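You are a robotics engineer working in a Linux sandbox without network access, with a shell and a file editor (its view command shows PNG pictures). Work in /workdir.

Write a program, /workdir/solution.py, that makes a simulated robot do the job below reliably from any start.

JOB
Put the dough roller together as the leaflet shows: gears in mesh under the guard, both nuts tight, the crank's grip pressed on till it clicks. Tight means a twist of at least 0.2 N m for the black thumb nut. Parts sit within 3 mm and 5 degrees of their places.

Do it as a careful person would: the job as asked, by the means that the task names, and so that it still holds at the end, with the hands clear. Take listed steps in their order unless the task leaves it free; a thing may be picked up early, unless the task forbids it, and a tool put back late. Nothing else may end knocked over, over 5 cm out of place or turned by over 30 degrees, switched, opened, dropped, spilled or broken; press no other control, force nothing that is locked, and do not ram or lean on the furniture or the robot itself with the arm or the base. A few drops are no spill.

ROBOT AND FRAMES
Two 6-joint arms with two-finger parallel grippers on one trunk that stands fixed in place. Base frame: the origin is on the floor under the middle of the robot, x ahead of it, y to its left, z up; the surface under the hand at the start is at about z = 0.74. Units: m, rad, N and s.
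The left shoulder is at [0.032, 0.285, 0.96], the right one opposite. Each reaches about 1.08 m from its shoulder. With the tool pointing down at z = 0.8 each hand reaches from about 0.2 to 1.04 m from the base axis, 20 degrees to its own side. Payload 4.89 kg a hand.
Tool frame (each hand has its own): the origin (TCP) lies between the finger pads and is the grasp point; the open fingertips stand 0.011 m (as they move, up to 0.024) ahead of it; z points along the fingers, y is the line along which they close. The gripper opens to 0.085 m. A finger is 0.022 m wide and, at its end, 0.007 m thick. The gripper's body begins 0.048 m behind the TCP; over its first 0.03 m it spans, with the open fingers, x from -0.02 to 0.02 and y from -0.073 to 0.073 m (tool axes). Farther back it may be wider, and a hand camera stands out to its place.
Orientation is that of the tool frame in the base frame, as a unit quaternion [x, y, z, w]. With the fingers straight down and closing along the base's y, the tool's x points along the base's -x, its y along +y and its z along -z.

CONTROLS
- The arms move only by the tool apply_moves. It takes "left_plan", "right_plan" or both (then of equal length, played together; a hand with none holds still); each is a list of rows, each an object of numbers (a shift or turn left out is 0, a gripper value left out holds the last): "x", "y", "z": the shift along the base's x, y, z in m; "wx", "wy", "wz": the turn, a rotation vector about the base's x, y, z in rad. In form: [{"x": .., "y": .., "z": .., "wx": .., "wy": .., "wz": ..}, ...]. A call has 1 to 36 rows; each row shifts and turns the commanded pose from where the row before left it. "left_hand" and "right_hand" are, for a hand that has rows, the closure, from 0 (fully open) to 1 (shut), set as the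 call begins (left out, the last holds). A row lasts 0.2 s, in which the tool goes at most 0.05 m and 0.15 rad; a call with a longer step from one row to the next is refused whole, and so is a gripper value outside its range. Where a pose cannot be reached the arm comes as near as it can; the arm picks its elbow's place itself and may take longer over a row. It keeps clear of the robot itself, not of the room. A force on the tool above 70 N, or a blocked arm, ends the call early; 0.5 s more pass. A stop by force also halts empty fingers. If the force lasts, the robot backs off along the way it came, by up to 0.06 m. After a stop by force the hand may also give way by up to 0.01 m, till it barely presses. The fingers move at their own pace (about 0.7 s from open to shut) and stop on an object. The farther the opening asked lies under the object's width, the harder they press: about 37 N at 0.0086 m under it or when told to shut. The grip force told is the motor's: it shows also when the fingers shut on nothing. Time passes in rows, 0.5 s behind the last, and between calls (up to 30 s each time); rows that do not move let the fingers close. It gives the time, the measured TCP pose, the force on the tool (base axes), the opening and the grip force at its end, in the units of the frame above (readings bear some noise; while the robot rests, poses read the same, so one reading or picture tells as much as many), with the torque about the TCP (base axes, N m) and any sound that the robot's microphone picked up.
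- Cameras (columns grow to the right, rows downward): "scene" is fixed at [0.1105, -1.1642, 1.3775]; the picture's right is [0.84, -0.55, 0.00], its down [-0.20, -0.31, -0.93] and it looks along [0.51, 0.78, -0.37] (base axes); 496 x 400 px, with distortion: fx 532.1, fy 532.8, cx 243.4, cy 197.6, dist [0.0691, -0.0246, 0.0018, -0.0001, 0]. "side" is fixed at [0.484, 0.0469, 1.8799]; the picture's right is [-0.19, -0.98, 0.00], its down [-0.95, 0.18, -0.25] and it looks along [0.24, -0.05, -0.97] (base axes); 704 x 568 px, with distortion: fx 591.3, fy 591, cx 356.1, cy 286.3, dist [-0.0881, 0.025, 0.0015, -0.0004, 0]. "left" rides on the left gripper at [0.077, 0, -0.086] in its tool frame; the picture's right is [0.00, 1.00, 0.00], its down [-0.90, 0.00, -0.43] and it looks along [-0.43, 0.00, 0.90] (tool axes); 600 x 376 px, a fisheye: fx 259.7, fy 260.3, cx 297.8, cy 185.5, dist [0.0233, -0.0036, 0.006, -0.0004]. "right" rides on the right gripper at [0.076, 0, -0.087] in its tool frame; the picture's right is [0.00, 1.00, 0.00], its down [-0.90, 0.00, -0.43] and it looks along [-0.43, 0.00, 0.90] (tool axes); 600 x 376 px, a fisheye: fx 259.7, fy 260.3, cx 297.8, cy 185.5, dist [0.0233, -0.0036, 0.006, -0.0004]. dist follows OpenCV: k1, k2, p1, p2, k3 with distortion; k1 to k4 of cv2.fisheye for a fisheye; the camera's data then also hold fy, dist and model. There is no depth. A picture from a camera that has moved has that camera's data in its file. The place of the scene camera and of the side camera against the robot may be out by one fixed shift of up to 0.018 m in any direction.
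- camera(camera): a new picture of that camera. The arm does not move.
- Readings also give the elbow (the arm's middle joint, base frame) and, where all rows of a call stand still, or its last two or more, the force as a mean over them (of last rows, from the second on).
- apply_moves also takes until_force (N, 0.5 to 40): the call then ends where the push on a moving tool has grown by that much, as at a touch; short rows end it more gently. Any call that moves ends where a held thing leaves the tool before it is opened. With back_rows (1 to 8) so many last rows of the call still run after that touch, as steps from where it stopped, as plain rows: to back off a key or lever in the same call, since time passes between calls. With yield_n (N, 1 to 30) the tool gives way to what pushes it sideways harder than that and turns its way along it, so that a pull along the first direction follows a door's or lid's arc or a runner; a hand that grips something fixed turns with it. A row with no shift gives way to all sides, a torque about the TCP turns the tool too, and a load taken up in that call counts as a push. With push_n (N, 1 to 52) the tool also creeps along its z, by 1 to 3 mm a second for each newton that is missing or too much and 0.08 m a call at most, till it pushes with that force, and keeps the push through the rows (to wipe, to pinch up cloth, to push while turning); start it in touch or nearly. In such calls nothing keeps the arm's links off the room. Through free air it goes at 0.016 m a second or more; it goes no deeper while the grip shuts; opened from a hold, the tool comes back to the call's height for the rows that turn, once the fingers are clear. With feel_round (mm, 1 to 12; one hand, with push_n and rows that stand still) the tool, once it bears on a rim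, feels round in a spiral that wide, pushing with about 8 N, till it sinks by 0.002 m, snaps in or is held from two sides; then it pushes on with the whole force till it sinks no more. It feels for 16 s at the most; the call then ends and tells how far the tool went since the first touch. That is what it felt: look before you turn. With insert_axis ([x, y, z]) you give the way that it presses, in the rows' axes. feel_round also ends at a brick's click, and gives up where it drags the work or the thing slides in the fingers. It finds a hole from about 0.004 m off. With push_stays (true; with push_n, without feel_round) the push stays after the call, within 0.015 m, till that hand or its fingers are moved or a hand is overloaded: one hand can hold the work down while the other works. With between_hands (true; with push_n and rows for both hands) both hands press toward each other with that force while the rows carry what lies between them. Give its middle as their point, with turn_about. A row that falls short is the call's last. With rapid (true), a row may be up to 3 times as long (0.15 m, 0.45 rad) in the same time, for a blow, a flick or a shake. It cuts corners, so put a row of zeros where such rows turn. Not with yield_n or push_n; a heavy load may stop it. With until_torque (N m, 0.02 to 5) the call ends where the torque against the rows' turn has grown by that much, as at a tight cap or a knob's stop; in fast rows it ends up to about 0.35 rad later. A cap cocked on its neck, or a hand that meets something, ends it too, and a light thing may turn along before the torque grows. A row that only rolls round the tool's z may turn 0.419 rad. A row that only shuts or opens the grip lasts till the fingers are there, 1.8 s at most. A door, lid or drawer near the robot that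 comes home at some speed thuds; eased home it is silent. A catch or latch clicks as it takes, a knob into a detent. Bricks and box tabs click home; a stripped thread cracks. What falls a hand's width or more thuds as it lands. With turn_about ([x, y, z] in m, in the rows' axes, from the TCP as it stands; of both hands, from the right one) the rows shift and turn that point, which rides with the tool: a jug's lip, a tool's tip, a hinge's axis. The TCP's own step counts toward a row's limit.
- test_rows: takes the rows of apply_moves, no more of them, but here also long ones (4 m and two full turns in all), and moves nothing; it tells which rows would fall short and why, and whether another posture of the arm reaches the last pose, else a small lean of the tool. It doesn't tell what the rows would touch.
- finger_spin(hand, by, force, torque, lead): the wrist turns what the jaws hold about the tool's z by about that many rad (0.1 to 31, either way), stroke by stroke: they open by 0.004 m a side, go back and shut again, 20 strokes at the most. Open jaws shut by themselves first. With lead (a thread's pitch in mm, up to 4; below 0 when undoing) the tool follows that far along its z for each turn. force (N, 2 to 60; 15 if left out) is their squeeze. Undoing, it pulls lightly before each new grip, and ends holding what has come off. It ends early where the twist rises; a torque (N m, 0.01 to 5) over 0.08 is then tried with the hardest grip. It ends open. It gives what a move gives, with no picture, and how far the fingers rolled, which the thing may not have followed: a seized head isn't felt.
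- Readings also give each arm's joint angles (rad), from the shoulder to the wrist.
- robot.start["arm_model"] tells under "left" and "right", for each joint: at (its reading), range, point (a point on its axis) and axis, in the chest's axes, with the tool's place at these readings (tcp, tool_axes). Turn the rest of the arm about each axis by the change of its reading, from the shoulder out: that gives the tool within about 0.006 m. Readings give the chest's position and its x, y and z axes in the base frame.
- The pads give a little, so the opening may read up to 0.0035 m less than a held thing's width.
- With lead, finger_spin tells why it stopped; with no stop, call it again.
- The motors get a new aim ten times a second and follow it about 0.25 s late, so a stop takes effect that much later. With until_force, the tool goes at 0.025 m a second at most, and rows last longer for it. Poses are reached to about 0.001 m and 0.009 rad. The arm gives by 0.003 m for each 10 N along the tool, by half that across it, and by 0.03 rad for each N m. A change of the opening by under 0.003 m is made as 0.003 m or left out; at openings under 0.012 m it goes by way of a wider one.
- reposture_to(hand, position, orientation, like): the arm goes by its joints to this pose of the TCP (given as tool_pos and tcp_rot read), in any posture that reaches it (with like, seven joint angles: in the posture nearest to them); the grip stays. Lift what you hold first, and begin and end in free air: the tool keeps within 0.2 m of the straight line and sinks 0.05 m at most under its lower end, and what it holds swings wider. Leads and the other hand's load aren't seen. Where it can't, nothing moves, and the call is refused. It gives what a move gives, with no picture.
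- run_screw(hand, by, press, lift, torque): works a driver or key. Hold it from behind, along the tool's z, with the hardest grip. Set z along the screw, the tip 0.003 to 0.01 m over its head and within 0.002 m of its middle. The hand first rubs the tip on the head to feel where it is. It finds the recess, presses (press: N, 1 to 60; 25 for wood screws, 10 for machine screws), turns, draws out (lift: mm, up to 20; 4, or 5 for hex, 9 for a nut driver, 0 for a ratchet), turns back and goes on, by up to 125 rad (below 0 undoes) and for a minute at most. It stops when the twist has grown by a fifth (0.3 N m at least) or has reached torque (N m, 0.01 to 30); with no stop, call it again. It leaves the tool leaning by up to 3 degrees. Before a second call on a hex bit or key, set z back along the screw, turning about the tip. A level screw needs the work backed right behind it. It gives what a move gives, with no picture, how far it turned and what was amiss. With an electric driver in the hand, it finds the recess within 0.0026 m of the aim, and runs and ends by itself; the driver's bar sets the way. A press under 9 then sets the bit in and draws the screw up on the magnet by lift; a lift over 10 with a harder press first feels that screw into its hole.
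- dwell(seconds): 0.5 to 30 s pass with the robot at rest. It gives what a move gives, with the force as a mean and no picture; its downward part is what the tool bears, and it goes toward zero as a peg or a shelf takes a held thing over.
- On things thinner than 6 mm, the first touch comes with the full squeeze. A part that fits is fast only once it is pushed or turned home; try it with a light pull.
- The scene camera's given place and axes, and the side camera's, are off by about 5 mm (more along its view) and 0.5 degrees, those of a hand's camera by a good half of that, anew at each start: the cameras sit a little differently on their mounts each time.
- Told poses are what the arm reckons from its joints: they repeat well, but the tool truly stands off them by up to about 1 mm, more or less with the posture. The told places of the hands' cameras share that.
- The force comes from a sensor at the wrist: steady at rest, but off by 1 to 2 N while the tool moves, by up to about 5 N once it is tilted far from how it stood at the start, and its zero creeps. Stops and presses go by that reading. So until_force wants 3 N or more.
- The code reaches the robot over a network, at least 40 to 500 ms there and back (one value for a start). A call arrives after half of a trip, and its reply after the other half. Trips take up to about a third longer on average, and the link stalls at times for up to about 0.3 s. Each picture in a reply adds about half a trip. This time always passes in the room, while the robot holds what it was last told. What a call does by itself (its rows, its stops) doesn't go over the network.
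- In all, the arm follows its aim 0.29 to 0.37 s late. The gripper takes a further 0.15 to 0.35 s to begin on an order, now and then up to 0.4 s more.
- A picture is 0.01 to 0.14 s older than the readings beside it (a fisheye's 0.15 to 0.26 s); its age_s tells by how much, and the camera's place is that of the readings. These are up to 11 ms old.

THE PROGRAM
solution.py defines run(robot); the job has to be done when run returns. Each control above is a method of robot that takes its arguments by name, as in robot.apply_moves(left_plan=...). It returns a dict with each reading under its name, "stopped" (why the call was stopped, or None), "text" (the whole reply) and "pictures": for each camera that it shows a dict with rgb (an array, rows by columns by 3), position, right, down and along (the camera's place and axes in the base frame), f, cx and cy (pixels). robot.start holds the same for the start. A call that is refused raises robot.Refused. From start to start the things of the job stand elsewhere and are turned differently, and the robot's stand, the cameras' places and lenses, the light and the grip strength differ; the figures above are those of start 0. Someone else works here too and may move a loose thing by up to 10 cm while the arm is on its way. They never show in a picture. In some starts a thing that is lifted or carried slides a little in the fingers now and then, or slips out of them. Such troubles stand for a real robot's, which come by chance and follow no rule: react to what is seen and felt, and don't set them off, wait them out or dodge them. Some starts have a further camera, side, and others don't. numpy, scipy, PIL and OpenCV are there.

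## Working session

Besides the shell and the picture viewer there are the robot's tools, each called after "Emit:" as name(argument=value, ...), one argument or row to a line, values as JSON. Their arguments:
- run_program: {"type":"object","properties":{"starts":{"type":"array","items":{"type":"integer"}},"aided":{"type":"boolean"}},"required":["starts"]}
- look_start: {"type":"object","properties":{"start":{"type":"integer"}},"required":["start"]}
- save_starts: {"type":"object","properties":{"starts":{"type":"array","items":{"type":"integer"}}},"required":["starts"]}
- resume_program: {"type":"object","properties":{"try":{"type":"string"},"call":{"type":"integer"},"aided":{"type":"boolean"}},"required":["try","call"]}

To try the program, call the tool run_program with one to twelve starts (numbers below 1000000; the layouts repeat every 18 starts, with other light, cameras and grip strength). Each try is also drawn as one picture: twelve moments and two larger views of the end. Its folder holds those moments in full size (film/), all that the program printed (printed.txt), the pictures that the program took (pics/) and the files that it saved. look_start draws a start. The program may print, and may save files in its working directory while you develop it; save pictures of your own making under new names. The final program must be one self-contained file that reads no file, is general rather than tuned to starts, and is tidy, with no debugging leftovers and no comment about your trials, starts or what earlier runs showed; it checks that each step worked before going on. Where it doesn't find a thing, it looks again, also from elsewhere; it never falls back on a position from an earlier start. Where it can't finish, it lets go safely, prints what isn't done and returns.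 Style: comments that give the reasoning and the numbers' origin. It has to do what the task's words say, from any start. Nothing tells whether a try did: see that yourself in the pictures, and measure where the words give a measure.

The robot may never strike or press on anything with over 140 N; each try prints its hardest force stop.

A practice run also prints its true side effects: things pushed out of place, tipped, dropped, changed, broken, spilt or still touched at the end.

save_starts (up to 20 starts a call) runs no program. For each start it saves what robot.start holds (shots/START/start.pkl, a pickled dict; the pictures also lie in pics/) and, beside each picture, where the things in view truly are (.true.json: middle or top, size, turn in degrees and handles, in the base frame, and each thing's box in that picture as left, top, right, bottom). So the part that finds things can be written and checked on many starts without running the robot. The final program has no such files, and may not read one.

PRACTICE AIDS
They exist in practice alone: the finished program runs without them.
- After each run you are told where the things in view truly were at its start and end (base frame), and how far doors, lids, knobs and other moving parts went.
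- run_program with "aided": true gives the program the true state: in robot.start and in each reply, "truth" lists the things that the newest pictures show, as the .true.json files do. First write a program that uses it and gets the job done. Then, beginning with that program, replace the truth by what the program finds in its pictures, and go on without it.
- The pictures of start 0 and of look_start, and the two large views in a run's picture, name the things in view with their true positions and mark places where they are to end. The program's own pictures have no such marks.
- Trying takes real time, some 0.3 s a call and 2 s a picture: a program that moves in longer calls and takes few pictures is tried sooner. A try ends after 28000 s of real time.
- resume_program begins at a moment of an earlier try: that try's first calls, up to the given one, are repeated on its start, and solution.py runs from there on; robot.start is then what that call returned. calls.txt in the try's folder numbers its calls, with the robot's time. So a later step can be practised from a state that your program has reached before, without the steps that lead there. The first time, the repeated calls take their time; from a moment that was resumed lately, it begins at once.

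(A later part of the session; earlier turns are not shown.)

Emit:
run_program(
  starts=[3,5,7,13],
  aided=true,
)

```text
start 3: the program crashed; ended at 4 s after 2 calls; force stops 0; side effects: none; picture: runs/007_start3/film.png
truly, at the start (base frame, m): blue roller frame middle [0.822, 0.039, 0.833], turned 16.0 degrees; long drive roller middle [0.831, -0.222, 0.769], turned -105.0 degrees; short top roller middle [0.758, -0.223, 0.769], turned -102.0 degrees; top plate middle [0.795, 0.315, 0.76], turned 90.0 degrees; red gear guard middle [0.865, 0.269, 0.813], turned 163.0 degrees; bronze bearing block middle [0.558, 0.315, 0.758], turned 137.0 degrees; black keeper block middle [0.884, 0.564, 0.753], turned 1.0 degrees; white dough table middle [0.567, 0.093, 0.798], turned -123.0 degrees; bronze bearing block middle [0.89, 0.486, 0.758], turned -15.0 degrees; black keeper block middle [0.628, 0.302, 0.753], turned 142.0 degrees; white dough table middle [0.63, 0.496, 0.798], turned -154.0 degrees; roller crank middle [0.641, -0.09, 0.76], turned -87.0 degrees; black thumb nut middle [0.788, -0.389, 0.747], turned 79.0 degrees; black thumb nut middle [0.985, -0.125, 0.747], turned 103.0 degrees; walnut crank grip middle [0.937, -0.415, 0.751], turned 149.0 degrees; leaflet middle [0.465, -0.244, 0.873], turned 87.0 degrees
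truly, at the end (base frame, m): blue roller frame middle [0.822, 0.039, 0.833], turned 16.0 degrees; long drive roller middle [0.831, -0.222, 0.769], turned -105.0 degrees; short top roller middle [0.758, -0.223, 0.769], turned -102.0 degrees; top plate middle [0.795, 0.315, 0.76], turned 90.0 degrees; red gear guard middle [0.865, 0.269, 0.813], turned 163.0 degrees; bronze bearing block middle [0.558, 0.315, 0.758], turned 137.0 degrees; black keeper block middle [0.884, 0.564, 0.753], turned 1.0 degrees; white dough table middle [0.567, 0.093, 0.798], turned -123.0 degrees; bronze bearing block middle [0.89, 0.486, 0.758], turned -15.0 degrees; black keeper block middle [0.628, 0.302, 0.753], turned 142.0 degrees; white dough table middle [0.63, 0.496, 0.798], turned -154.0 degrees; roller crank middle [0.641, -0.09, 0.76], turned -87.0 degrees; black thumb nut middle [0.788, -0.389, 0.747], turned 79.0 degrees; black thumb nut middle [0.985, -0.125, 0.747], turned 103.0 degrees; walnut crank grip middle [0.937, -0.415, 0.751], turned 149.0 degrees; leaflet middle [0.465, -0.244, 0.873], turned 87.0 degrees
Traceback (most recent call last):
  File "solution.py", line 1403, in run
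    mv.go(h,T);views.append(arms.look(h))
    ~~~~~^^^^^
  File "solution.py", line 1341, in go
    self.park(OTHER[hand])
    ~~~~~~~~~^^^^^^^^^^^^^
  File "solution.py", line 1359, in park
    self.go(hand, tool_at(hand, self.parked), alone=False)
    ~~~~~~~^^^^^^^^^^^^^^^^^^^^^^^^^^^^^^^^^^^^^^^^^^^^^^^
  File "solution.py", line 1348, in go
    for posture in self.route(hand, joints):
                   ~~~~~~~~~~^^^^^^^^^^^^^^
  File "solution.py", line 1336, in route
    raise Setback("there is no free way for the arm")
<run_path>.Setback: there is no free way for the arm

start 5: the program crashed; ended at 4 s after 2 calls; force stops 0; side effects: none; picture: runs/007_start5/film.png
truly, at the start (base frame, m): blue roller frame middle [0.549, 0.045, 0.833], turned -1.0 degrees; long drive roller middle [0.536, 0.402, 0.769], turned 72.0 degrees; short top roller middle [0.609, 0.399, 0.769], turned 75.0 degrees; top plate middle [0.46, -0.185, 0.76], turned -86.0 degrees; red gear guard middle [0.332, -0.357, 0.751], turned 177.0 degrees; bronze bearing block middle [0.336, -0.218, 0.758], turned -167.0 degrees; black keeper block middle [0.368, -0.271, 0.753], turned 178.0 degrees; white dough table middle [0.73, -0.286, 0.798], turned 169.0 degrees; bronze bearing block middle [0.643, -0.127, 0.758], turned -8.0 degrees; black keeper block middle [0.325, -0.139, 0.753], turned 19.0 degrees; white dough table middle [0.665, -0.443, 0.798], turned -40.0 degrees; roller crank middle [0.446, 0.489, 0.76], turned -76.0 degrees; black thumb nut middle [0.647, 0.183, 0.747], turned 95.0 degrees; black thumb nut middle [0.613, 0.259, 0.747], turned 163.0 degrees; walnut crank grip middle [0.691, 0.317, 0.751], turned -139.0 degrees; beech parts board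 middle [0.463, -0.23, 0.754], turned -86.0 degrees
truly, at the end (base frame, m): blue roller frame middle [0.549, 0.045, 0.833], turned -1.0 degrees; long drive roller middle [0.536, 0.402, 0.769], turned 72.0 degrees; short top roller middle [0.609, 0.399, 0.769], turned 75.0 degrees; top plate middle [0.46, -0.185, 0.76], turned -86.0 degrees; red gear guard middle [0.332, -0.357, 0.751], turned 177.0 degrees; bronze bearing block middle [0.336, -0.218, 0.758], turned -167.0 degrees; black keeper block middle [0.368, -0.271, 0.753], turned 178.0 degrees; white dough table middle [0.73, -0.286, 0.798], turned 169.0 degrees; bronze bearing block middle [0.643, -0.127, 0.758], turned -8.0 degrees; black keeper block middle [0.325, -0.139, 0.753], turned 19.0 degrees; white dough table middle [0.665, -0.443, 0.798], turned -40.0 degrees; roller crank middle [0.446, 0.489, 0.76], turned -76.0 degrees; black thumb nut middle [0.647, 0.183, 0.747], turned 95.0 degrees; black thumb nut middle [0.613, 0.259, 0.747], turned 163.0 degrees; walnut crank grip middle [0.691, 0.317, 0.751], turned -139.0 degrees; beech parts board middle [0.463, -0.23, 0.754], turned -86.0 degrees
Traceback (most recent call last):
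  File "solution.py", line 1403, in run
    mv.go(h,T);views.append(arms.look(h))
    ~~~~~^^^^^
  File "solution.py", line 1341, in go
    self.park(OTHER[hand])
    ~~~~~~~~~^^^^^^^^^^^^^
  File "solution.py", line 1359, in park
    self.go(hand, tool_at(hand, self.parked), alone=False)
    ~~~~~~~^^^^^^^^^^^^^^^^^^^^^^^^^^^^^^^^^^^^^^^^^^^^^^^
  File "solution.py", line 1348, in go
    for posture in self.route(hand, joints):
                   ~~~~~~~~~~^^^^^^^^^^^^^^
  File "solution.py", line 1336, in route
    raise Setback("there is no free way for the arm")
<run_path>.Setback: there is no free way for the arm

start 7: the program crashed; ended at 4 s after 2 calls; force stops 0; side effects: none; picture: runs/007_start7/film.png
truly, at the start (base frame, m): blue roller frame middle [0.613, 0.129, 0.833], turned 26.0 degrees; long drive roller middle [0.614, 0.44, 0.769], turned 63.0 degrees; short top roller middle [0.685, 0.424, 0.769], turned 65.0 degrees; top plate middle [0.527, -0.185, 0.76], turned -94.0 degrees; red gear guard middle [0.384, -0.102, 0.813], turned 165.0 degrees; bronze bearing block middle [0.39, -0.212, 0.758], turned -89.0 degrees; black keeper block middle [0.643, -0.147, 0.753], turned 171.0 degrees; white dough table middle [0.815, -0.18, 0.798], turned -82.0 degrees; bronze bearing block middle [0.385, 0.117, 0.758], turned -12.0 degrees; black keeper block middle [0.411, 0.055, 0.753], turned -132.0 degrees; white dough table middle [0.701, -0.366, 0.798], turned 24.0 degrees; roller crank middle [0.515, 0.345, 0.76], turned -170.0 degrees; black thumb nut middle [0.369, 0.219, 0.747], turned 170.0 degrees; black thumb nut middle [0.423, 0.266, 0.747], turned 66.0 degrees; walnut crank grip middle [0.393, 0.36, 0.751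], turned -50.0 degrees; beech parts board middle [0.524, -0.23, 0.754], turned -94.0 degrees
truly, at the end (base frame, m): blue roller frame middle [0.613, 0.129, 0.833], turned 26.0 degrees; long drive roller middle [0.614, 0.44, 0.769], turned 63.0 degrees; short top roller middle [0.685, 0.424, 0.769], turned 65.0 degrees; top plate middle [0.527, -0.185, 0.76], turned -94.0 degrees; red gear guard middle [0.384, -0.102, 0.813], turned 165.0 degrees; bronze bearing block middle [0.39, -0.212, 0.758], turned -89.0 degrees; black keeper block middle [0.643, -0.147, 0.753], turned 171.0 degrees; white dough table middle [0.815, -0.18, 0.798], turned -82.0 degrees; bronze bearing block middle [0.385, 0.117, 0.758], turned -12.0 degrees; black keeper block middle [0.411, 0.055, 0.753], turned -132.0 degrees; white dough table middle [0.701, -0.366, 0.798], turned 24.0 degrees; roller crank middle [0.515, 0.345, 0.76], turned -170.0 degrees; black thumb nut middle [0.369, 0.219, 0.747], turned 170.0 degrees; black thumb nut middle [0.423, 0.266, 0.747], turned 66.0 degrees; walnut crank grip middle [0.393, 0.36, 0.751], turned -50.0 degrees; leaflet middle [0.878, 0.42, 0.873], turned -90.0 degrees
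Traceback (most recent call last):
  File "solution.py", line 1403, in run
    mv.go(h,T);views.append(arms.look(h))
    ~~~~~^^^^^
  File "solution.py", line 1341, in go
    self.park(OTHER[hand])
    ~~~~~~~~~^^^^^^^^^^^^^
  File "solution.py", line 1359, in park
    self.go(hand, tool_at(hand, self.parked), alone=False)
    ~~~~~~~^^^^^^^^^^^^^^^^^^^^^^^^^^^^^^^^^^^^^^^^^^^^^^^
  File "solution.py", line 1348, in go
    for posture in self.route(hand, joints):
                   ~~~~~~~~~~^^^^^^^^^^^^^^
  File "solution.py", line 1336, in route
    raise Setback("there is no free way for the arm")
<run_path>.Setback: there is no free way for the arm

start 13: the program crashed; ended at 4 s after 2 calls; force stops 0; side effects: none; picture: runs/007_start13/film.png
truly, at the start (base frame, m): blue roller frame middle [0.782, 0.064, 0.833], turned -178.0 degrees; long drive roller middle [0.794, 0.313, 0.769], turned 66.0 degrees; short top roller middle [0.866, 0.301, 0.769], turned 68.0 degrees; top plate middle [0.711, -0.3, 0.76], turned -79.0 degrees; red gear guard middle [0.823, -0.095, 0.813], turned -17.0 degrees; bronze bearing block middle [0.619, -0.078, 0.758], turned -38.0 degrees; black keeper block middle [1.017, -0.259, 0.753], turned -175.0 degrees; white dough table middle [0.955, -0.047, 0.798], turned 83.0 degrees; bronze bearing block middle [0.598, -0.18, 0.758], turned 65.0 degrees; black keeper block middle [0.575, -0.285, 0.753], turned -146.0 degrees; white dough table middle [0.93, -0.473, 0.798], turned 3.0 degrees; roller crank middle [0.651, 0.336, 0.76], turned -38.0 degrees; black thumb nut middle [0.595, 0.25, 0.747], turned 137.0 degrees; black thumb nut middle [0.741, -0.103, 0.747], turned 85.0 degrees; walnut crank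 grip middle [0.939, 0.342, 0.751], turned 3.0 degrees; beech parts board middle [0.719, -0.344, 0.754], turned -79.0 degrees
truly, at the end (base frame, m): blue roller frame middle [0.782, 0.064, 0.833], turned -178.0 degrees; long drive roller middle [0.794, 0.313, 0.769], turned 66.0 degrees; short top roller middle [0.866, 0.301, 0.769], turned 68.0 degrees; top plate middle [0.711, -0.3, 0.76], turned -79.0 degrees; red gear guard middle [0.823, -0.095, 0.813], turned -17.0 degrees; bronze bearing block middle [0.619, -0.078, 0.758], turned -38.0 degrees; black keeper block middle [1.017, -0.259, 0.753], turned -175.0 degrees; white dough table middle [0.955, -0.047, 0.798], turned 83.0 degrees; bronze bearing block middle [0.598, -0.18, 0.758], turned 65.0 degrees; black keeper block middle [0.575, -0.285, 0.753], turned -146.0 degrees; white dough table middle [0.93, -0.473, 0.798], turned 3.0 degrees; roller crank middle [0.651, 0.336, 0.76], turned -38.0 degrees; black thumb nut middle [0.595, 0.25, 0.747], turned 137.0 degrees; black thumb nut middle [0.741, -0.103, 0.747], turned 85.0 degrees; walnut crank grip middle [0.939, 0.342, 0.751], turned 3.0 degrees; beech parts board middle [0.719, -0.344, 0.754], turned -79.0 degrees
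Traceback (most recent call last):
  File "solution.py", line 1403, in run
    mv.go(h,T);views.append(arms.look(h))
    ~~~~~^^^^^
  File "solution.py", line 1341, in go
    self.park(OTHER[hand])
    ~~~~~~~~~^^^^^^^^^^^^^
  File "solution.py", line 1359, in park
    self.go(hand, tool_at(hand, self.parked), alone=False)
    ~~~~~~~^^^^^^^^^^^^^^^^^^^^^^^^^^^^^^^^^^^^^^^^^^^^^^^
  File "solution.py", line 1348, in go
    for posture in self.route(hand, joints):
                   ~~~~~~~~~~^^^^^^^^^^^^^^
  File "solution.py", line 1336, in route
    raise Setback("there is no free way for the arm")
<run_path>.Setback: there is no free way for the arm
```

```bash
cd /workdir; ls; ls src dev runs; wc -l src/*.py dev/*.py; cat dev/build.sh
```

```text
dev
pics
runs
shots
solution.py
src
start0
dev:
build.sh
c0.py
cam.py
col.py
core.py
det.py
exp1.py
exp2.py
explore.py
fit1.pkl
fit1.py
fit2.pkl
fit2.py
kin0.py
lib0.py
m.png
m2.png
m3.png
ortho.py
pm.py
rv.py
side0.png
side1.png
side2.png
src_old
survey_run.py
t.py
tri.py
truth.py

runs:
002_start0
003_start0
004_start0
005_start0
005_start1
005_start2
005_start3
005_start4
005_start5
005_start6
005_start7
005_start8
006_start5
007_start13
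007_start3
007_start5
007_start7

src:
a_base.py
b_shape.py
c_grip.py
d_view.py
e_parts.py
f_kinds.py
g_kin.py
h_arms.py
i_find.py
j_world.py
k_mover.py
   100 src/a_base.py
   148 src/b_shape.py
    32 src/c_grip.py
   192 src/d_view.py
   111 src/e_parts.py
   113 src/f_kinds.py
   168 src/g_kin.py
    92 src/h_arms.py
   214 src/i_find.py
    70 src/j_world.py
   149 src/k_mover.py
     3 dev/c0.py
    17 dev/cam.py
    27 dev/col.py
    44 dev/core.py
    34 dev/det.py
    54 dev/exp1.py
    23 dev/exp2.py
    41 dev/explore.py
    10 dev/fit1.py
    24 dev/fit2.py
    29 dev/kin0.py
    34 dev/lib0.py
    14 dev/ortho.py
    89 dev/pm.py
    22 dev/rv.py
    38 dev/survey_run.py
    68 dev/t.py
    21 dev/tri.py
    16 dev/truth.py
  1997 total
#!/bin/sh
cd /workdir; cat src/*.py "$@" > solution.py
```

```bash
cd /workdir; cat src/a_base.py src/b_shape.py src/c_grip.py src/d_view.py
```

```text
"""Puts the dough roller together in the order of its leaflet.

The hands' cameras do all the seeing. A survey finds the parts by their outlines and colours, and
pictures of the frame from many sides measure how each camera sits on its hand. From then on each
part is measured just before it is taken, and again in the hand, in one picture with the place it
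goes to, so that the errors of arm and camera cancel. Every fit is felt going in and looked at
afterwards; a part that was moved, slid or fell is looked for anew and taken again.
"""

import functools
import itertools

import cv2
import numpy as np
from scipy import ndimage
from scipy.spatial import ConvexHull
from scipy.spatial.transform import Rotation

MM = 0.001
EX, EY, EZ = np.eye(3)
HANDS = ("left", "right")
OTHER = {"left": "right", "right": "left"}


class Setback(Exception):
    """A step went wrong in a way that a fresh look and another attempt may mend."""


# ---------------------------------------------------------------------------------------------
# Poses: 4 x 4 matrices, in metres. Where it says so, a function takes stacks of them as well.
# ---------------------------------------------------------------------------------------------

def unit(v):
    v = np.asarray(v, float)
    return v / (np.linalg.norm(v, axis=-1, keepdims=True) + 1e-12)


def pose(rotation=None, position=(0, 0, 0)):
    T = np.eye(4)
    if rotation is not None:
        T[:3, :3] = rotation
    T[:3, 3] = position
    return T


def shift(x=0.0, y=0.0, z=0.0):
    return pose(None, (x, y, z))


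def turn(axis, degrees):
    return pose(cv2.Rodrigues(np.radians(degrees) * np.asarray(axis, float))[0])


def inverse(T):
    return pose(T[:3, :3].T, -T[:3, :3].T @ T[:3, 3])


def apply(T, points):
    return np.asarray(points, float) @ T[:3, :3].T + T[:3, 3]


def moved(T, by):
    """T, or a stack, shifted in the outer axes."""
    T = T.copy()
    T[..., :3, 3] += by
    return T


def twisted(T, twist):
    """T shifted by twist[:3] and turned about its own origin by twist[3:], in the outer axes."""
    return pose(cv2.Rodrigues(np.array(twist[3:], float))[0] @ T[:3, :3], T[:3, 3] + twist[:3])


def twist_between(A, B):
    return np.r_[B[:3, 3] - A[:3, 3], Rotation.from_matrix(B[:3, :3] @ A[:3, :3].T).as_rotvec()]


def gap_between(A, B):
    """Distance (m) and angle (degrees) between two poses."""
    twist = twist_between(A, B)
    return np.linalg.norm(twist[:3]), np.degrees(np.linalg.norm(twist[3:]))


def line_between(A, B, step, swing=0.14):
    """Evenly spaced poses after A up to B, at most step (m) and swing (rad) apart."""
    twist = twist_between(A, B)
    count = int(max(np.linalg.norm(twist[:3]) / step, np.linalg.norm(twist[3:]) / swing)) + 1
    return [twisted(A, twist * (k + 1) / count) for k in range(count)]


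def axes_from(z, y):
    """The rotation with this z axis whose y axis lies nearest to the given one."""
    z = unit(z)
    x = unit(np.cross(y, z))
    return np.stack([x, np.cross(z, x), z], 1)


def levelled(T):
    """T turned by the least angle that makes its z axis point straight up."""
    return twisted(T, np.r_[0, 0, 0, np.cross(T[:3, 2], EZ)])


# ---------------------------------------------------------------------------------------------
# Shapes: unions of convex solids. They are given in mm and kept in metres.
# ---------------------------------------------------------------------------------------------

def along_axis(u, v, w, axis):
    """Points from section coordinates (u, v) and a run w along the axis 'x', 'y' or 'z'."""
    u, v, w = np.broadcast_arrays(u, v, w)
    return np.stack({"x": (w, u, v), "y": (u, w, v), "z": (u, v, w)}[axis], -1) * MM


class Solid:
    """A convex body with its straight edges, its round edges and, if turned, its mantle."""

    def __init__(self, corners, lines=(), rings=(), mantle=None):
        self.corners, self.lines, self.rings, self.mantle = corners, lines, rings, mantle
        planes = ConvexHull(corners).equations
        self.planes = planes[np.unique(planes.round(5) + 0.0, axis=0, return_index=True)[1]]


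def prism(section, start, end, axis="z"):
    u, v = np.array(section, float).T
    low, high = along_axis(u, v, start, axis), along_axis(u, v, end, axis)
    before, after = unit(low - np.roll(low, 1, 0)), unit(np.roll(low, -1, 0) - low)
    sharp = (before * after).sum(1) < 0.8
    lines = [*zip(low, np.roll(low, 1, 0)), *zip(high, np.roll(high, 1, 0)),
             *zip(low[sharp], high[sharp])]
    return Solid(np.r_[low, high], lines)


def box(x0, x1, y0, y1, z0, z1):
    return prism([(x0, y0), (x1, y0), (x1, y1), (x0, y1)], z0, z1)


def rounded(x0, x1, y0, y1, radius):
    corners = [(x1 - radius, y1 - radius), (x0 + radius, y1 - radius),
               (x0 + radius, y0 + radius), (x1 - radius, y0 + radius)]
    return [(x + radius * np.cos(a), y + radius * np.sin(a))
            for k, (x, y) in enumerate(corners) for a in np.radians(90 * k + np.arange(4) * 30)]


def ring(radius, at, centre=(0, 0), axis="z"):
    return along_axis(*centre, at, axis), np.eye(3)["xyz".index(axis)], radius * MM


def lathe(profile, centre=(0, 0), axis="z", creases=(0, -1)):
    """A convex turned body from (run, radius) pairs; creases tells which of them show as edges."""
    run, radius = np.array(profile, float).T
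    angle = np.arange(12)[:, None] * np.pi / 6
    corners = along_axis(centre[0] + radius * np.cos(angle), centre[1] + radius * np.sin(angle),
                         run, axis).reshape(-1, 3)
    rings = [ring(r, w, centre, axis) for w, r in profile]
    return Solid(corners, (), [rings[k] for k in creases], rings)


def stack_planes(solids):
    """All planes as one array (solid, face, 4), padded with planes that hold everything."""
    planes = np.zeros((len(solids), max(len(s.planes) for s in solids), 4))
    planes[..., 3] = -10.0
    for row, solid in zip(planes, solids):
        row[:len(solid.planes)] = solid.planes
    return planes


class Shape:
    """Solids, plus sample points on the edges and mantles that a camera can make out."""

    def __init__(self, solids, holes=(), step=2.0):
        self.solids, self.planes = solids, stack_planes(solids)
        self.corners = np.concatenate([s.corners for s in solids])
        self.low, self.high = self.corners.min(0), self.corners.max(0)
        self.middle = (self.low + self.high) / 2
        self.radius = np.linalg.norm(self.corners - self.middle, axis=1).max()
        self.boxes = [((s.corners.min(0) + s.corners.max(0)) / 2, np.ptp(s.corners, axis=0) / 2) for s in solids]
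        self.step = step * MM
        self._sample_edges(holes)
        self._sample_mantles()

    def _spread(self, length):
        count = max(1, int(length / self.step + 0.4))
        return (np.arange(count)[:, None] + 0.5) / count

    def _ring_samples(self, centre, axis, radius):
        u, v = np.roll(axis, 1), np.roll(axis, 2)
        angle = 2 * np.pi * self._spread(max(2 * np.pi * radius, 12 * self.step))
        return np.c_[centre + radius * (np.cos(angle) * u + np.sin(angle) * v),
                     np.cos(angle) * v - np.sin(angle) * u]

    def _sample_edges(self, holes):
        straight = [np.zeros((0, 6))]
        for a, b in (line for s in self.solids for line in s.lines):
            points = a + (b - a) * self._spread(np.linalg.norm(b - a))
            straight.append(np.c_[points, np.tile(unit(b - a), (len(points), 1))])
        straight = np.concatenate(straight)
        # An edge that lies in a flat face of the union, or inside it, does not show.
        u = unit(np.cross(straight[:, 3:], (0.31, 0.52, 0.8)))
        v = np.cross(straight[:, 3:], u)
        filled = sum(self.distance(straight[:, :3] + 0.2 * MM * (np.cos(a) * u + np.sin(a) * v)) < 0
                     for a in np.arange(16) * np.pi / 8)
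        rings = [r for s in self.solids for r in s.rings] + list(holes)
        self.edges = np.concatenate([straight[(filled != 8) & (filled < 14)]]
                                    + [self._ring_samples(*r) for r in rings])

    def _sample_mantles(self):
        rows = [np.zeros((0, 8))]
        for mantle in (s.mantle for s in self.solids if s.mantle):
            for (a, axis, ra), (b, _, rb) in zip(mantle, mantle[1:]):
                run = (b - a) @ axis
                t = self._spread(abs(run))
                rows.append(np.c_[a + (b - a) * t, np.tile(axis, (len(t), 1)), ra + (rb - ra) * t,
                                  np.full(len(t), (rb - ra) / run)])
        self.mantles = np.concatenate(rows)

    def distance(self, points):
        """Distance to the nearest face plane: exact before a face, too small beside a corner."""
        flat = self.planes.reshape(-1, 4)
        heights = (flat[:, :3] @ points.T + flat[:, 3:]).reshape(*self.planes.shape[:2], -1)
        return heights.max(1).min(0)

    def outline(self, eye):
        """Points and tangents of all edges, and of the mantles' outlines as seen from eye."""
        centre, axis, radius, slope = np.split(self.mantles, [3, 6, 7], 1)
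        run = ((eye - centre) * axis).sum(1, keepdims=True)
        across = eye - centre - run * axis
        cosine = (radius + slope * run) / (np.linalg.norm(across, axis=1, keepdims=True) + 1e-9)
        real = np.abs(cosine[:, 0]) < 0.98
        u = unit(across)
        v = np.cross(axis, u) * np.sqrt(np.maximum(0, 1 - cosine ** 2))
        rows = [np.c_[centre + radius * out, unit(axis + slope * out)][real]
                for out in (cosine * u + v, cosine * u - v)]
        return np.split(np.concatenate([self.edges] + rows), 2, 1)

    def hides(self, eye, points, grow=-0.15 * MM):
        """Whether the line from eye to each point passes through the shape, grown by so much."""
        hidden = np.zeros(len(points), bool)
        sight = points - eye
        nearest = np.clip(sight @ (self.middle - eye) / (sight ** 2).sum(1), 0, 1)
        close = np.linalg.norm(eye + nearest[:, None] * sight - self.middle, axis=1) < self.radius + 0.005
        if close.any():
            flat = self.planes.reshape(-1, 4).astype(np.float32)
            rate = flat[:, :3] @ sight[close].T.astype(np.float32) + np.float32(1e-12)
            meet = -(flat[:, :3] @ eye + flat[:, 3] - grow).astype(np.float32)[:, None] / rate
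            size = (*self.planes.shape[:2], -1)
            enter = np.where(rate < 0, meet, 0).reshape(size).max(1)
            leave = np.where(rate > 0, meet, 1).reshape(size).min(1)
            hidden[close] = (np.maximum(enter, 0) < np.minimum(leave, 1)).any(0)
        return hidden


def finger_lead(opening):
    """How far the fingertips stand ahead of the TCP. The fingers swing on 57.5 mm links, which
    gives the 11 mm (open) to 24 mm (nearly shut) of the robot's description."""
    return (np.sqrt(57.5 ** 2 - (opening / MM / 2 - 5.5) ** 2) - 33.0) * MM


def link(a, b, radius, half_width):
    a, b = np.array(a, float), np.array(b, float)
    run = unit(b - a) * radius
    side = np.array([-run[1], run[0]])
    return prism([a - run + side, b + run + side, b + run - side, a - run - side], -half_width, half_width, "x")


_GRIPPERS = {}


def gripper_shape(opening):
    """The gripper in its tool frame, as it hides things from its own camera."""
    key = int(round(opening / (0.5 * MM)))
    if key not in _GRIPPERS:
        inner, tip = key / 4, finger_lead(key * 0.5 * MM) / MM
        solids = [box(-30, 30, -38, 38, -140, -66)]
        for s in (1, -1):
            solids += [box(-11, 11, s * inner, s * (inner + 7.5), tip - 37.5, tip),
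                       link((s * (inner + 8), tip - 24), (s * (inner + 8), tip - 44), 6, 8),
                       link((s * (inner + 8), tip - 44), (s * (inner + 25.5), tip - 51), 6.5, 14),
                       link((s * 13, -77.5), (s * (inner + 7.5), tip - 44.5), 6, 19.5),
                       link((s * (55 + inner / 6), -64 - inner * 0.56), (s * (inner + 25.5), tip - 51), 6, 14)]
        _GRIPPERS[key] = Shape(solids, step=6)
    return _GRIPPERS[key]


# ---------------------------------------------------------------------------------------------
# Pictures, and fitting shapes to their edges
# ---------------------------------------------------------------------------------------------

class View:
    """One picture. Its camera is the told one, corrected by the mount that was measured for it."""

    def __init__(self, name, picture, mounts, tool=None, opening=None):
        self.name, self.mounts, self.tool, self.opening = name, mounts, tool, opening
        self.rgb = np.asarray(picture["rgb"])
        axes = np.stack([picture[k] for k in ("right", "down", "along")], 1)
        self.told = pose(Rotation.from_matrix(axes).as_matrix(), picture["position"])
        self.focal = np.array([picture["f"], picture.get("fy", picture["f"])])
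        self.centre = np.array([picture["cx"], picture["cy"]])
        self.dist = np.r_[picture.get("dist", ()), np.zeros(5)]
        self.fisheye = picture.get("model") == "fisheye"
        self.slack = np.eye(4)
        self.smooth = cv2.GaussianBlur(self.rgb.astype(np.float32), (0, 0), 0.7)
        self._colours = {}

    def open_pixels(self):
        """1 where the picture shows the room, 0 where it shows the own hand or the lens's rim."""
        rows, columns = np.indices(self.rgb.shape[:2])
        mask = self.inside(np.dstack([columns, rows])).astype(np.uint8)
        for solid in gripper_shape(self.opening).solids:
            outline = cv2.convexHull(self.project(apply(self.tool, solid.corners)).astype(np.int32))
            cv2.fillConvexPoly(mask, outline, 0)
        return cv2.erode(mask, np.ones((11, 11)))

    def table_colour(self):
        """The commonest of the bright, warm colours below the camera: that of the table's top."""
        x, y = np.meshgrid(*[np.linspace(-0.8, 0.8, 40)] * 2)
        pixels = self.project(self.camera[:3, 3] + np.dstack([x, y, 0 * x - 1]) + 0.5 * self.camera[:3, 2])
        colours = self.sample(self.smooth, pixels)[self.sample(self.open_pixels, pixels, cv2.INTER_NEAREST) > 0]
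        light = colours[:, 1]
        colours = colours[light >= 0.72 * np.percentile(light, 85)]
        warmth = (colours[:, 0] + 8) / (colours[:, 2] + 8)
        return np.median(colours[warmth >= np.percentile(warmth, 85) - 0.1], 0)

    @property
    def worth(self):
        """A picture in which the table is blown out shows little of the pale parts."""
        return 1 - 0.8 * ramp(self.table_colour[1], 235, 253)

    def colour(self, name):
        if name not in self._colours:
            self._colours[name] = (255 * colour_match(name, self.smooth, self.table_colour)).astype(np.uint8)
        return self._colours[name]

    @property
    def camera(self):
        return self.told @ self.mounts[self.name] @ self.slack

    def project(self, points):
        x, y, z = np.moveaxis(apply(inverse(self.camera), points), -1, 0)
        k = self.dist
        if self.fisheye:
            radius = np.hypot(x, y) + 1e-12
            angle = np.arctan2(radius, z)
            a2 = np.minimum(angle, 1.4) ** 2
            scale = angle * (1 + a2 * (k[0] + a2 * (k[1] + a2 * (k[2] + a2 * k[3])))) / radius
            return np.stack([x * scale, y * scale], -1) * self.focal + self.centre
        x, y = x / np.maximum(z, 1e-3), y / np.maximum(z, 1e-3)
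        r2 = np.minimum(x * x + y * y, 1.2)
        scale = 1 + r2 * (k[0] + r2 * (k[1] + r2 * k[4]))
        return np.stack([x * scale + 2 * k[2] * x * y + k[3] * (r2 + 2 * x * x),
                         y * scale + 2 * k[3] * x * y + k[2] * (r2 + 2 * y * y)], -1) * self.focal + self.centre

    def pixels_per_metre(self, point):
        return self.focal[0] / np.linalg.norm(point - self.camera[:3, 3])

    def inside(self, pixels, margin=4):
        height, width = self.rgb.shape[:2]
        u, v = pixels[..., 0], pixels[..., 1]
        good = (u > margin) & (u < width - 1 - margin) & (v > margin) & (v < height - 1 - margin)
        if self.fisheye:  # the lens's image circle just fills the picture's width
            good &= np.linalg.norm(pixels - self.centre, axis=-1) < 0.485 * width - margin
        return good

    def sample(self, image, pixels, how=cv2.INTER_LINEAR):
        pixels = pixels.astype(np.float32)
        return cv2.remap(image, pixels[..., 0], pixels[..., 1], how, borderMode=cv2.BORDER_REPLICATE)

    def free(self, points, others):
        """Whether points show in the picture, past the own gripper and the (shape, pose) others."""
        eye = self.camera[:3, 3]
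        good = self.inside(self.project(points))
        blockers = [(shape, T, 0.3 * MM) for shape, T in others]
        if self.tool is not None:
            blockers.append((gripper_shape(self.opening), self.tool, 1.2 * MM))
        for shape, T, grow in blockers:
            back = inverse(T)
            good[good] = ~shape.hides(apply(back, eye), apply(back, points[good]), grow)
        return good

    def visible_edges(self, shape, T, others=()):
        """The shape's edge samples that show here, with their tangents, in the shape's frame."""
        eye = apply(inverse(T), self.camera[:3, 3])
        points, tangents = shape.outline(eye)
        good = np.abs((unit(points - eye) * tangents).sum(1)) < 0.96
        good[good] = self.free(apply(T, points[good]), others)
        good[good] = ~shape.hides(eye, points[good])
        return points[good], tangents[good]

    def edge_frames(self, points, tangents):
        """Pixels, edge normals, and how far each edge moves along its normal per metre of shift."""
        pixels = self.project(points[:, None] + np.r_[np.zeros((1, 3)), 1e-5 * np.eye(3)])
        rates = (pixels[:, 1:] - pixels[:, :1]) / 1e-5
        along = unit(np.einsum("nk,nkj->nj", tangents, rates))
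        normals = np.c_[-along[:, 1], along[:, 0]]
        return pixels[:, 0], normals, np.einsum("nkj,nj->nk", rates, normals)

    def find_edges(self, pixels, normals, reach):
        """The offset (px) of the likeliest edge along each normal, and its strength from 0 to 1."""
        stride = 0.5
        count = int(np.ceil((reach + 1.5) / stride))
        offsets = np.arange(-count, count + 1) * stride
        line = pixels[:, None] + offsets[:, None] * normals[:, None]
        side = 1.2 * np.c_[normals[:, 1], -normals[:, 0]][:, None]
        left, middle, right = (self.sample(self.smooth, line + s * side, cv2.INTER_CUBIC) for s in (-1, 0, 1))
        profile = (left + middle + right) / 3
        slope = np.linalg.norm(profile[:, 2:] - profile[:, :-2], axis=2)
        sideways = np.linalg.norm(right - left, axis=2)[:, 2:-2] / 2.4
        before, here, after = slope[:, :-2], slope[:, 1:-1], slope[:, 2:]
        # An edge counts where it peaks, stands out of the grain and runs the way the model's does.
        strength = here ** 2 / (here ** 2 + 6.0 ** 2 + (2.5 * sideways) ** 2) * ((here >= before) & (here > after))
        merit = strength * (here + 1e-3) ** 0.3 * np.exp(-0.5 * (offsets[2:-2] / (0.7 * reach)) ** 2)
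        pick = np.arange(len(pixels)), merit.argmax(1)
        bend = np.minimum(before[pick] - 2 * here[pick] + after[pick], -1e-6)
        fine = np.clip(0.5 * (before[pick] - after[pick]) / bend, -0.5, 0.5)
        return offsets[2:-2][pick[1]] + fine * stride, strength[pick]

    def edge_terms(self, T, edges, reach):
        """Least-squares terms of edges at pose T: base-frame points, rates, offsets and weights."""
        points = apply(T, edges[0])
        pixels, normals, rates = self.edge_frames(points, edges[1] @ T[:3, :3].T)
        return (points, rates, *self.find_edges(pixels, normals, reach))


def twist_rows(points, rates, origin):
    return np.c_[rates, np.cross(points - origin, rates)]


def robust_step(rows, offsets, strength, scale, prior, pull):
    """A step that fits the offsets, disregarding those that stay far off (Geman-McClure weights)."""
    step = np.zeros(rows.shape[1])
    for width in (2.0 * scale, 1.4 * scale, scale, scale):
        weight = strength / (1 + ((offsets - rows @ step) / width) ** 2) ** 2
        normal = (rows.T * weight) @ rows + np.diag(prior)
        step = np.linalg.solve(normal, (rows.T * weight) @ offsets + prior * pull)
    return step, normal


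def fit(shape, T, views, others, give, reaches, axes=np.eye(3)):
    """The pose near T at which the shape's edges best match the views'.

    give holds how far T may be off along (mm) and about (degrees) the three axes;
    reaches holds how far (mm) edges are looked for in each round."""
    basis = np.kron(np.eye(2), axes)
    # Neighbouring samples err alike, so each counts as if it were 1.5 px off, not 0.3.
    prior = (1.5 / (np.asarray(give, float) * np.repeat([MM, np.pi / 180], 3))) ** 2
    middle = shift(*shape.middle)
    start, seen_at, edges = T @ middle, None, []
    for reach in reaches:
        if seen_at is None or np.abs(apply(T, shape.corners) - apply(seen_at, shape.corners)).max() > 1.5 * MM:
            seen_at, edges = T, [(view, view.visible_edges(shape, T, others)) for view in views]
        origin, terms = (T @ middle)[:3, 3], []
        for view, samples in edges:
            if len(samples[0]):
                pixels = float(np.clip(reach * MM * view.pixels_per_metre(origin), 2, 14))
                points, rates, offsets, strength = view.edge_terms(T, samples, pixels)
                scale = max(0.5, pixels / 3)
                terms.append(np.c_[twist_rows(points, rates, origin) @ basis, offsets, strength, 0 * offsets + scale])
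        if not terms:
            break
        terms = np.concatenate(terms)
        step, _ = robust_step(terms[:, :6], *terms[:, 6:].T, prior, twist_between(T @ middle, start) @ basis)
        T = twisted(T @ middle, basis @ step) @ inverse(middle)
    return T


def edge_support(shape, T, view, others):
    """How well the picture bears out each of the shape's visible edge samples, from 0 to 1."""
    samples = view.visible_edges(shape, T, others)
    if not len(samples[0]):
        return np.zeros(0)
    _, _, offsets, strength = view.edge_terms(T, samples, 2.5)
    return strength / (1 + (offsets / 1.1) ** 4)
```

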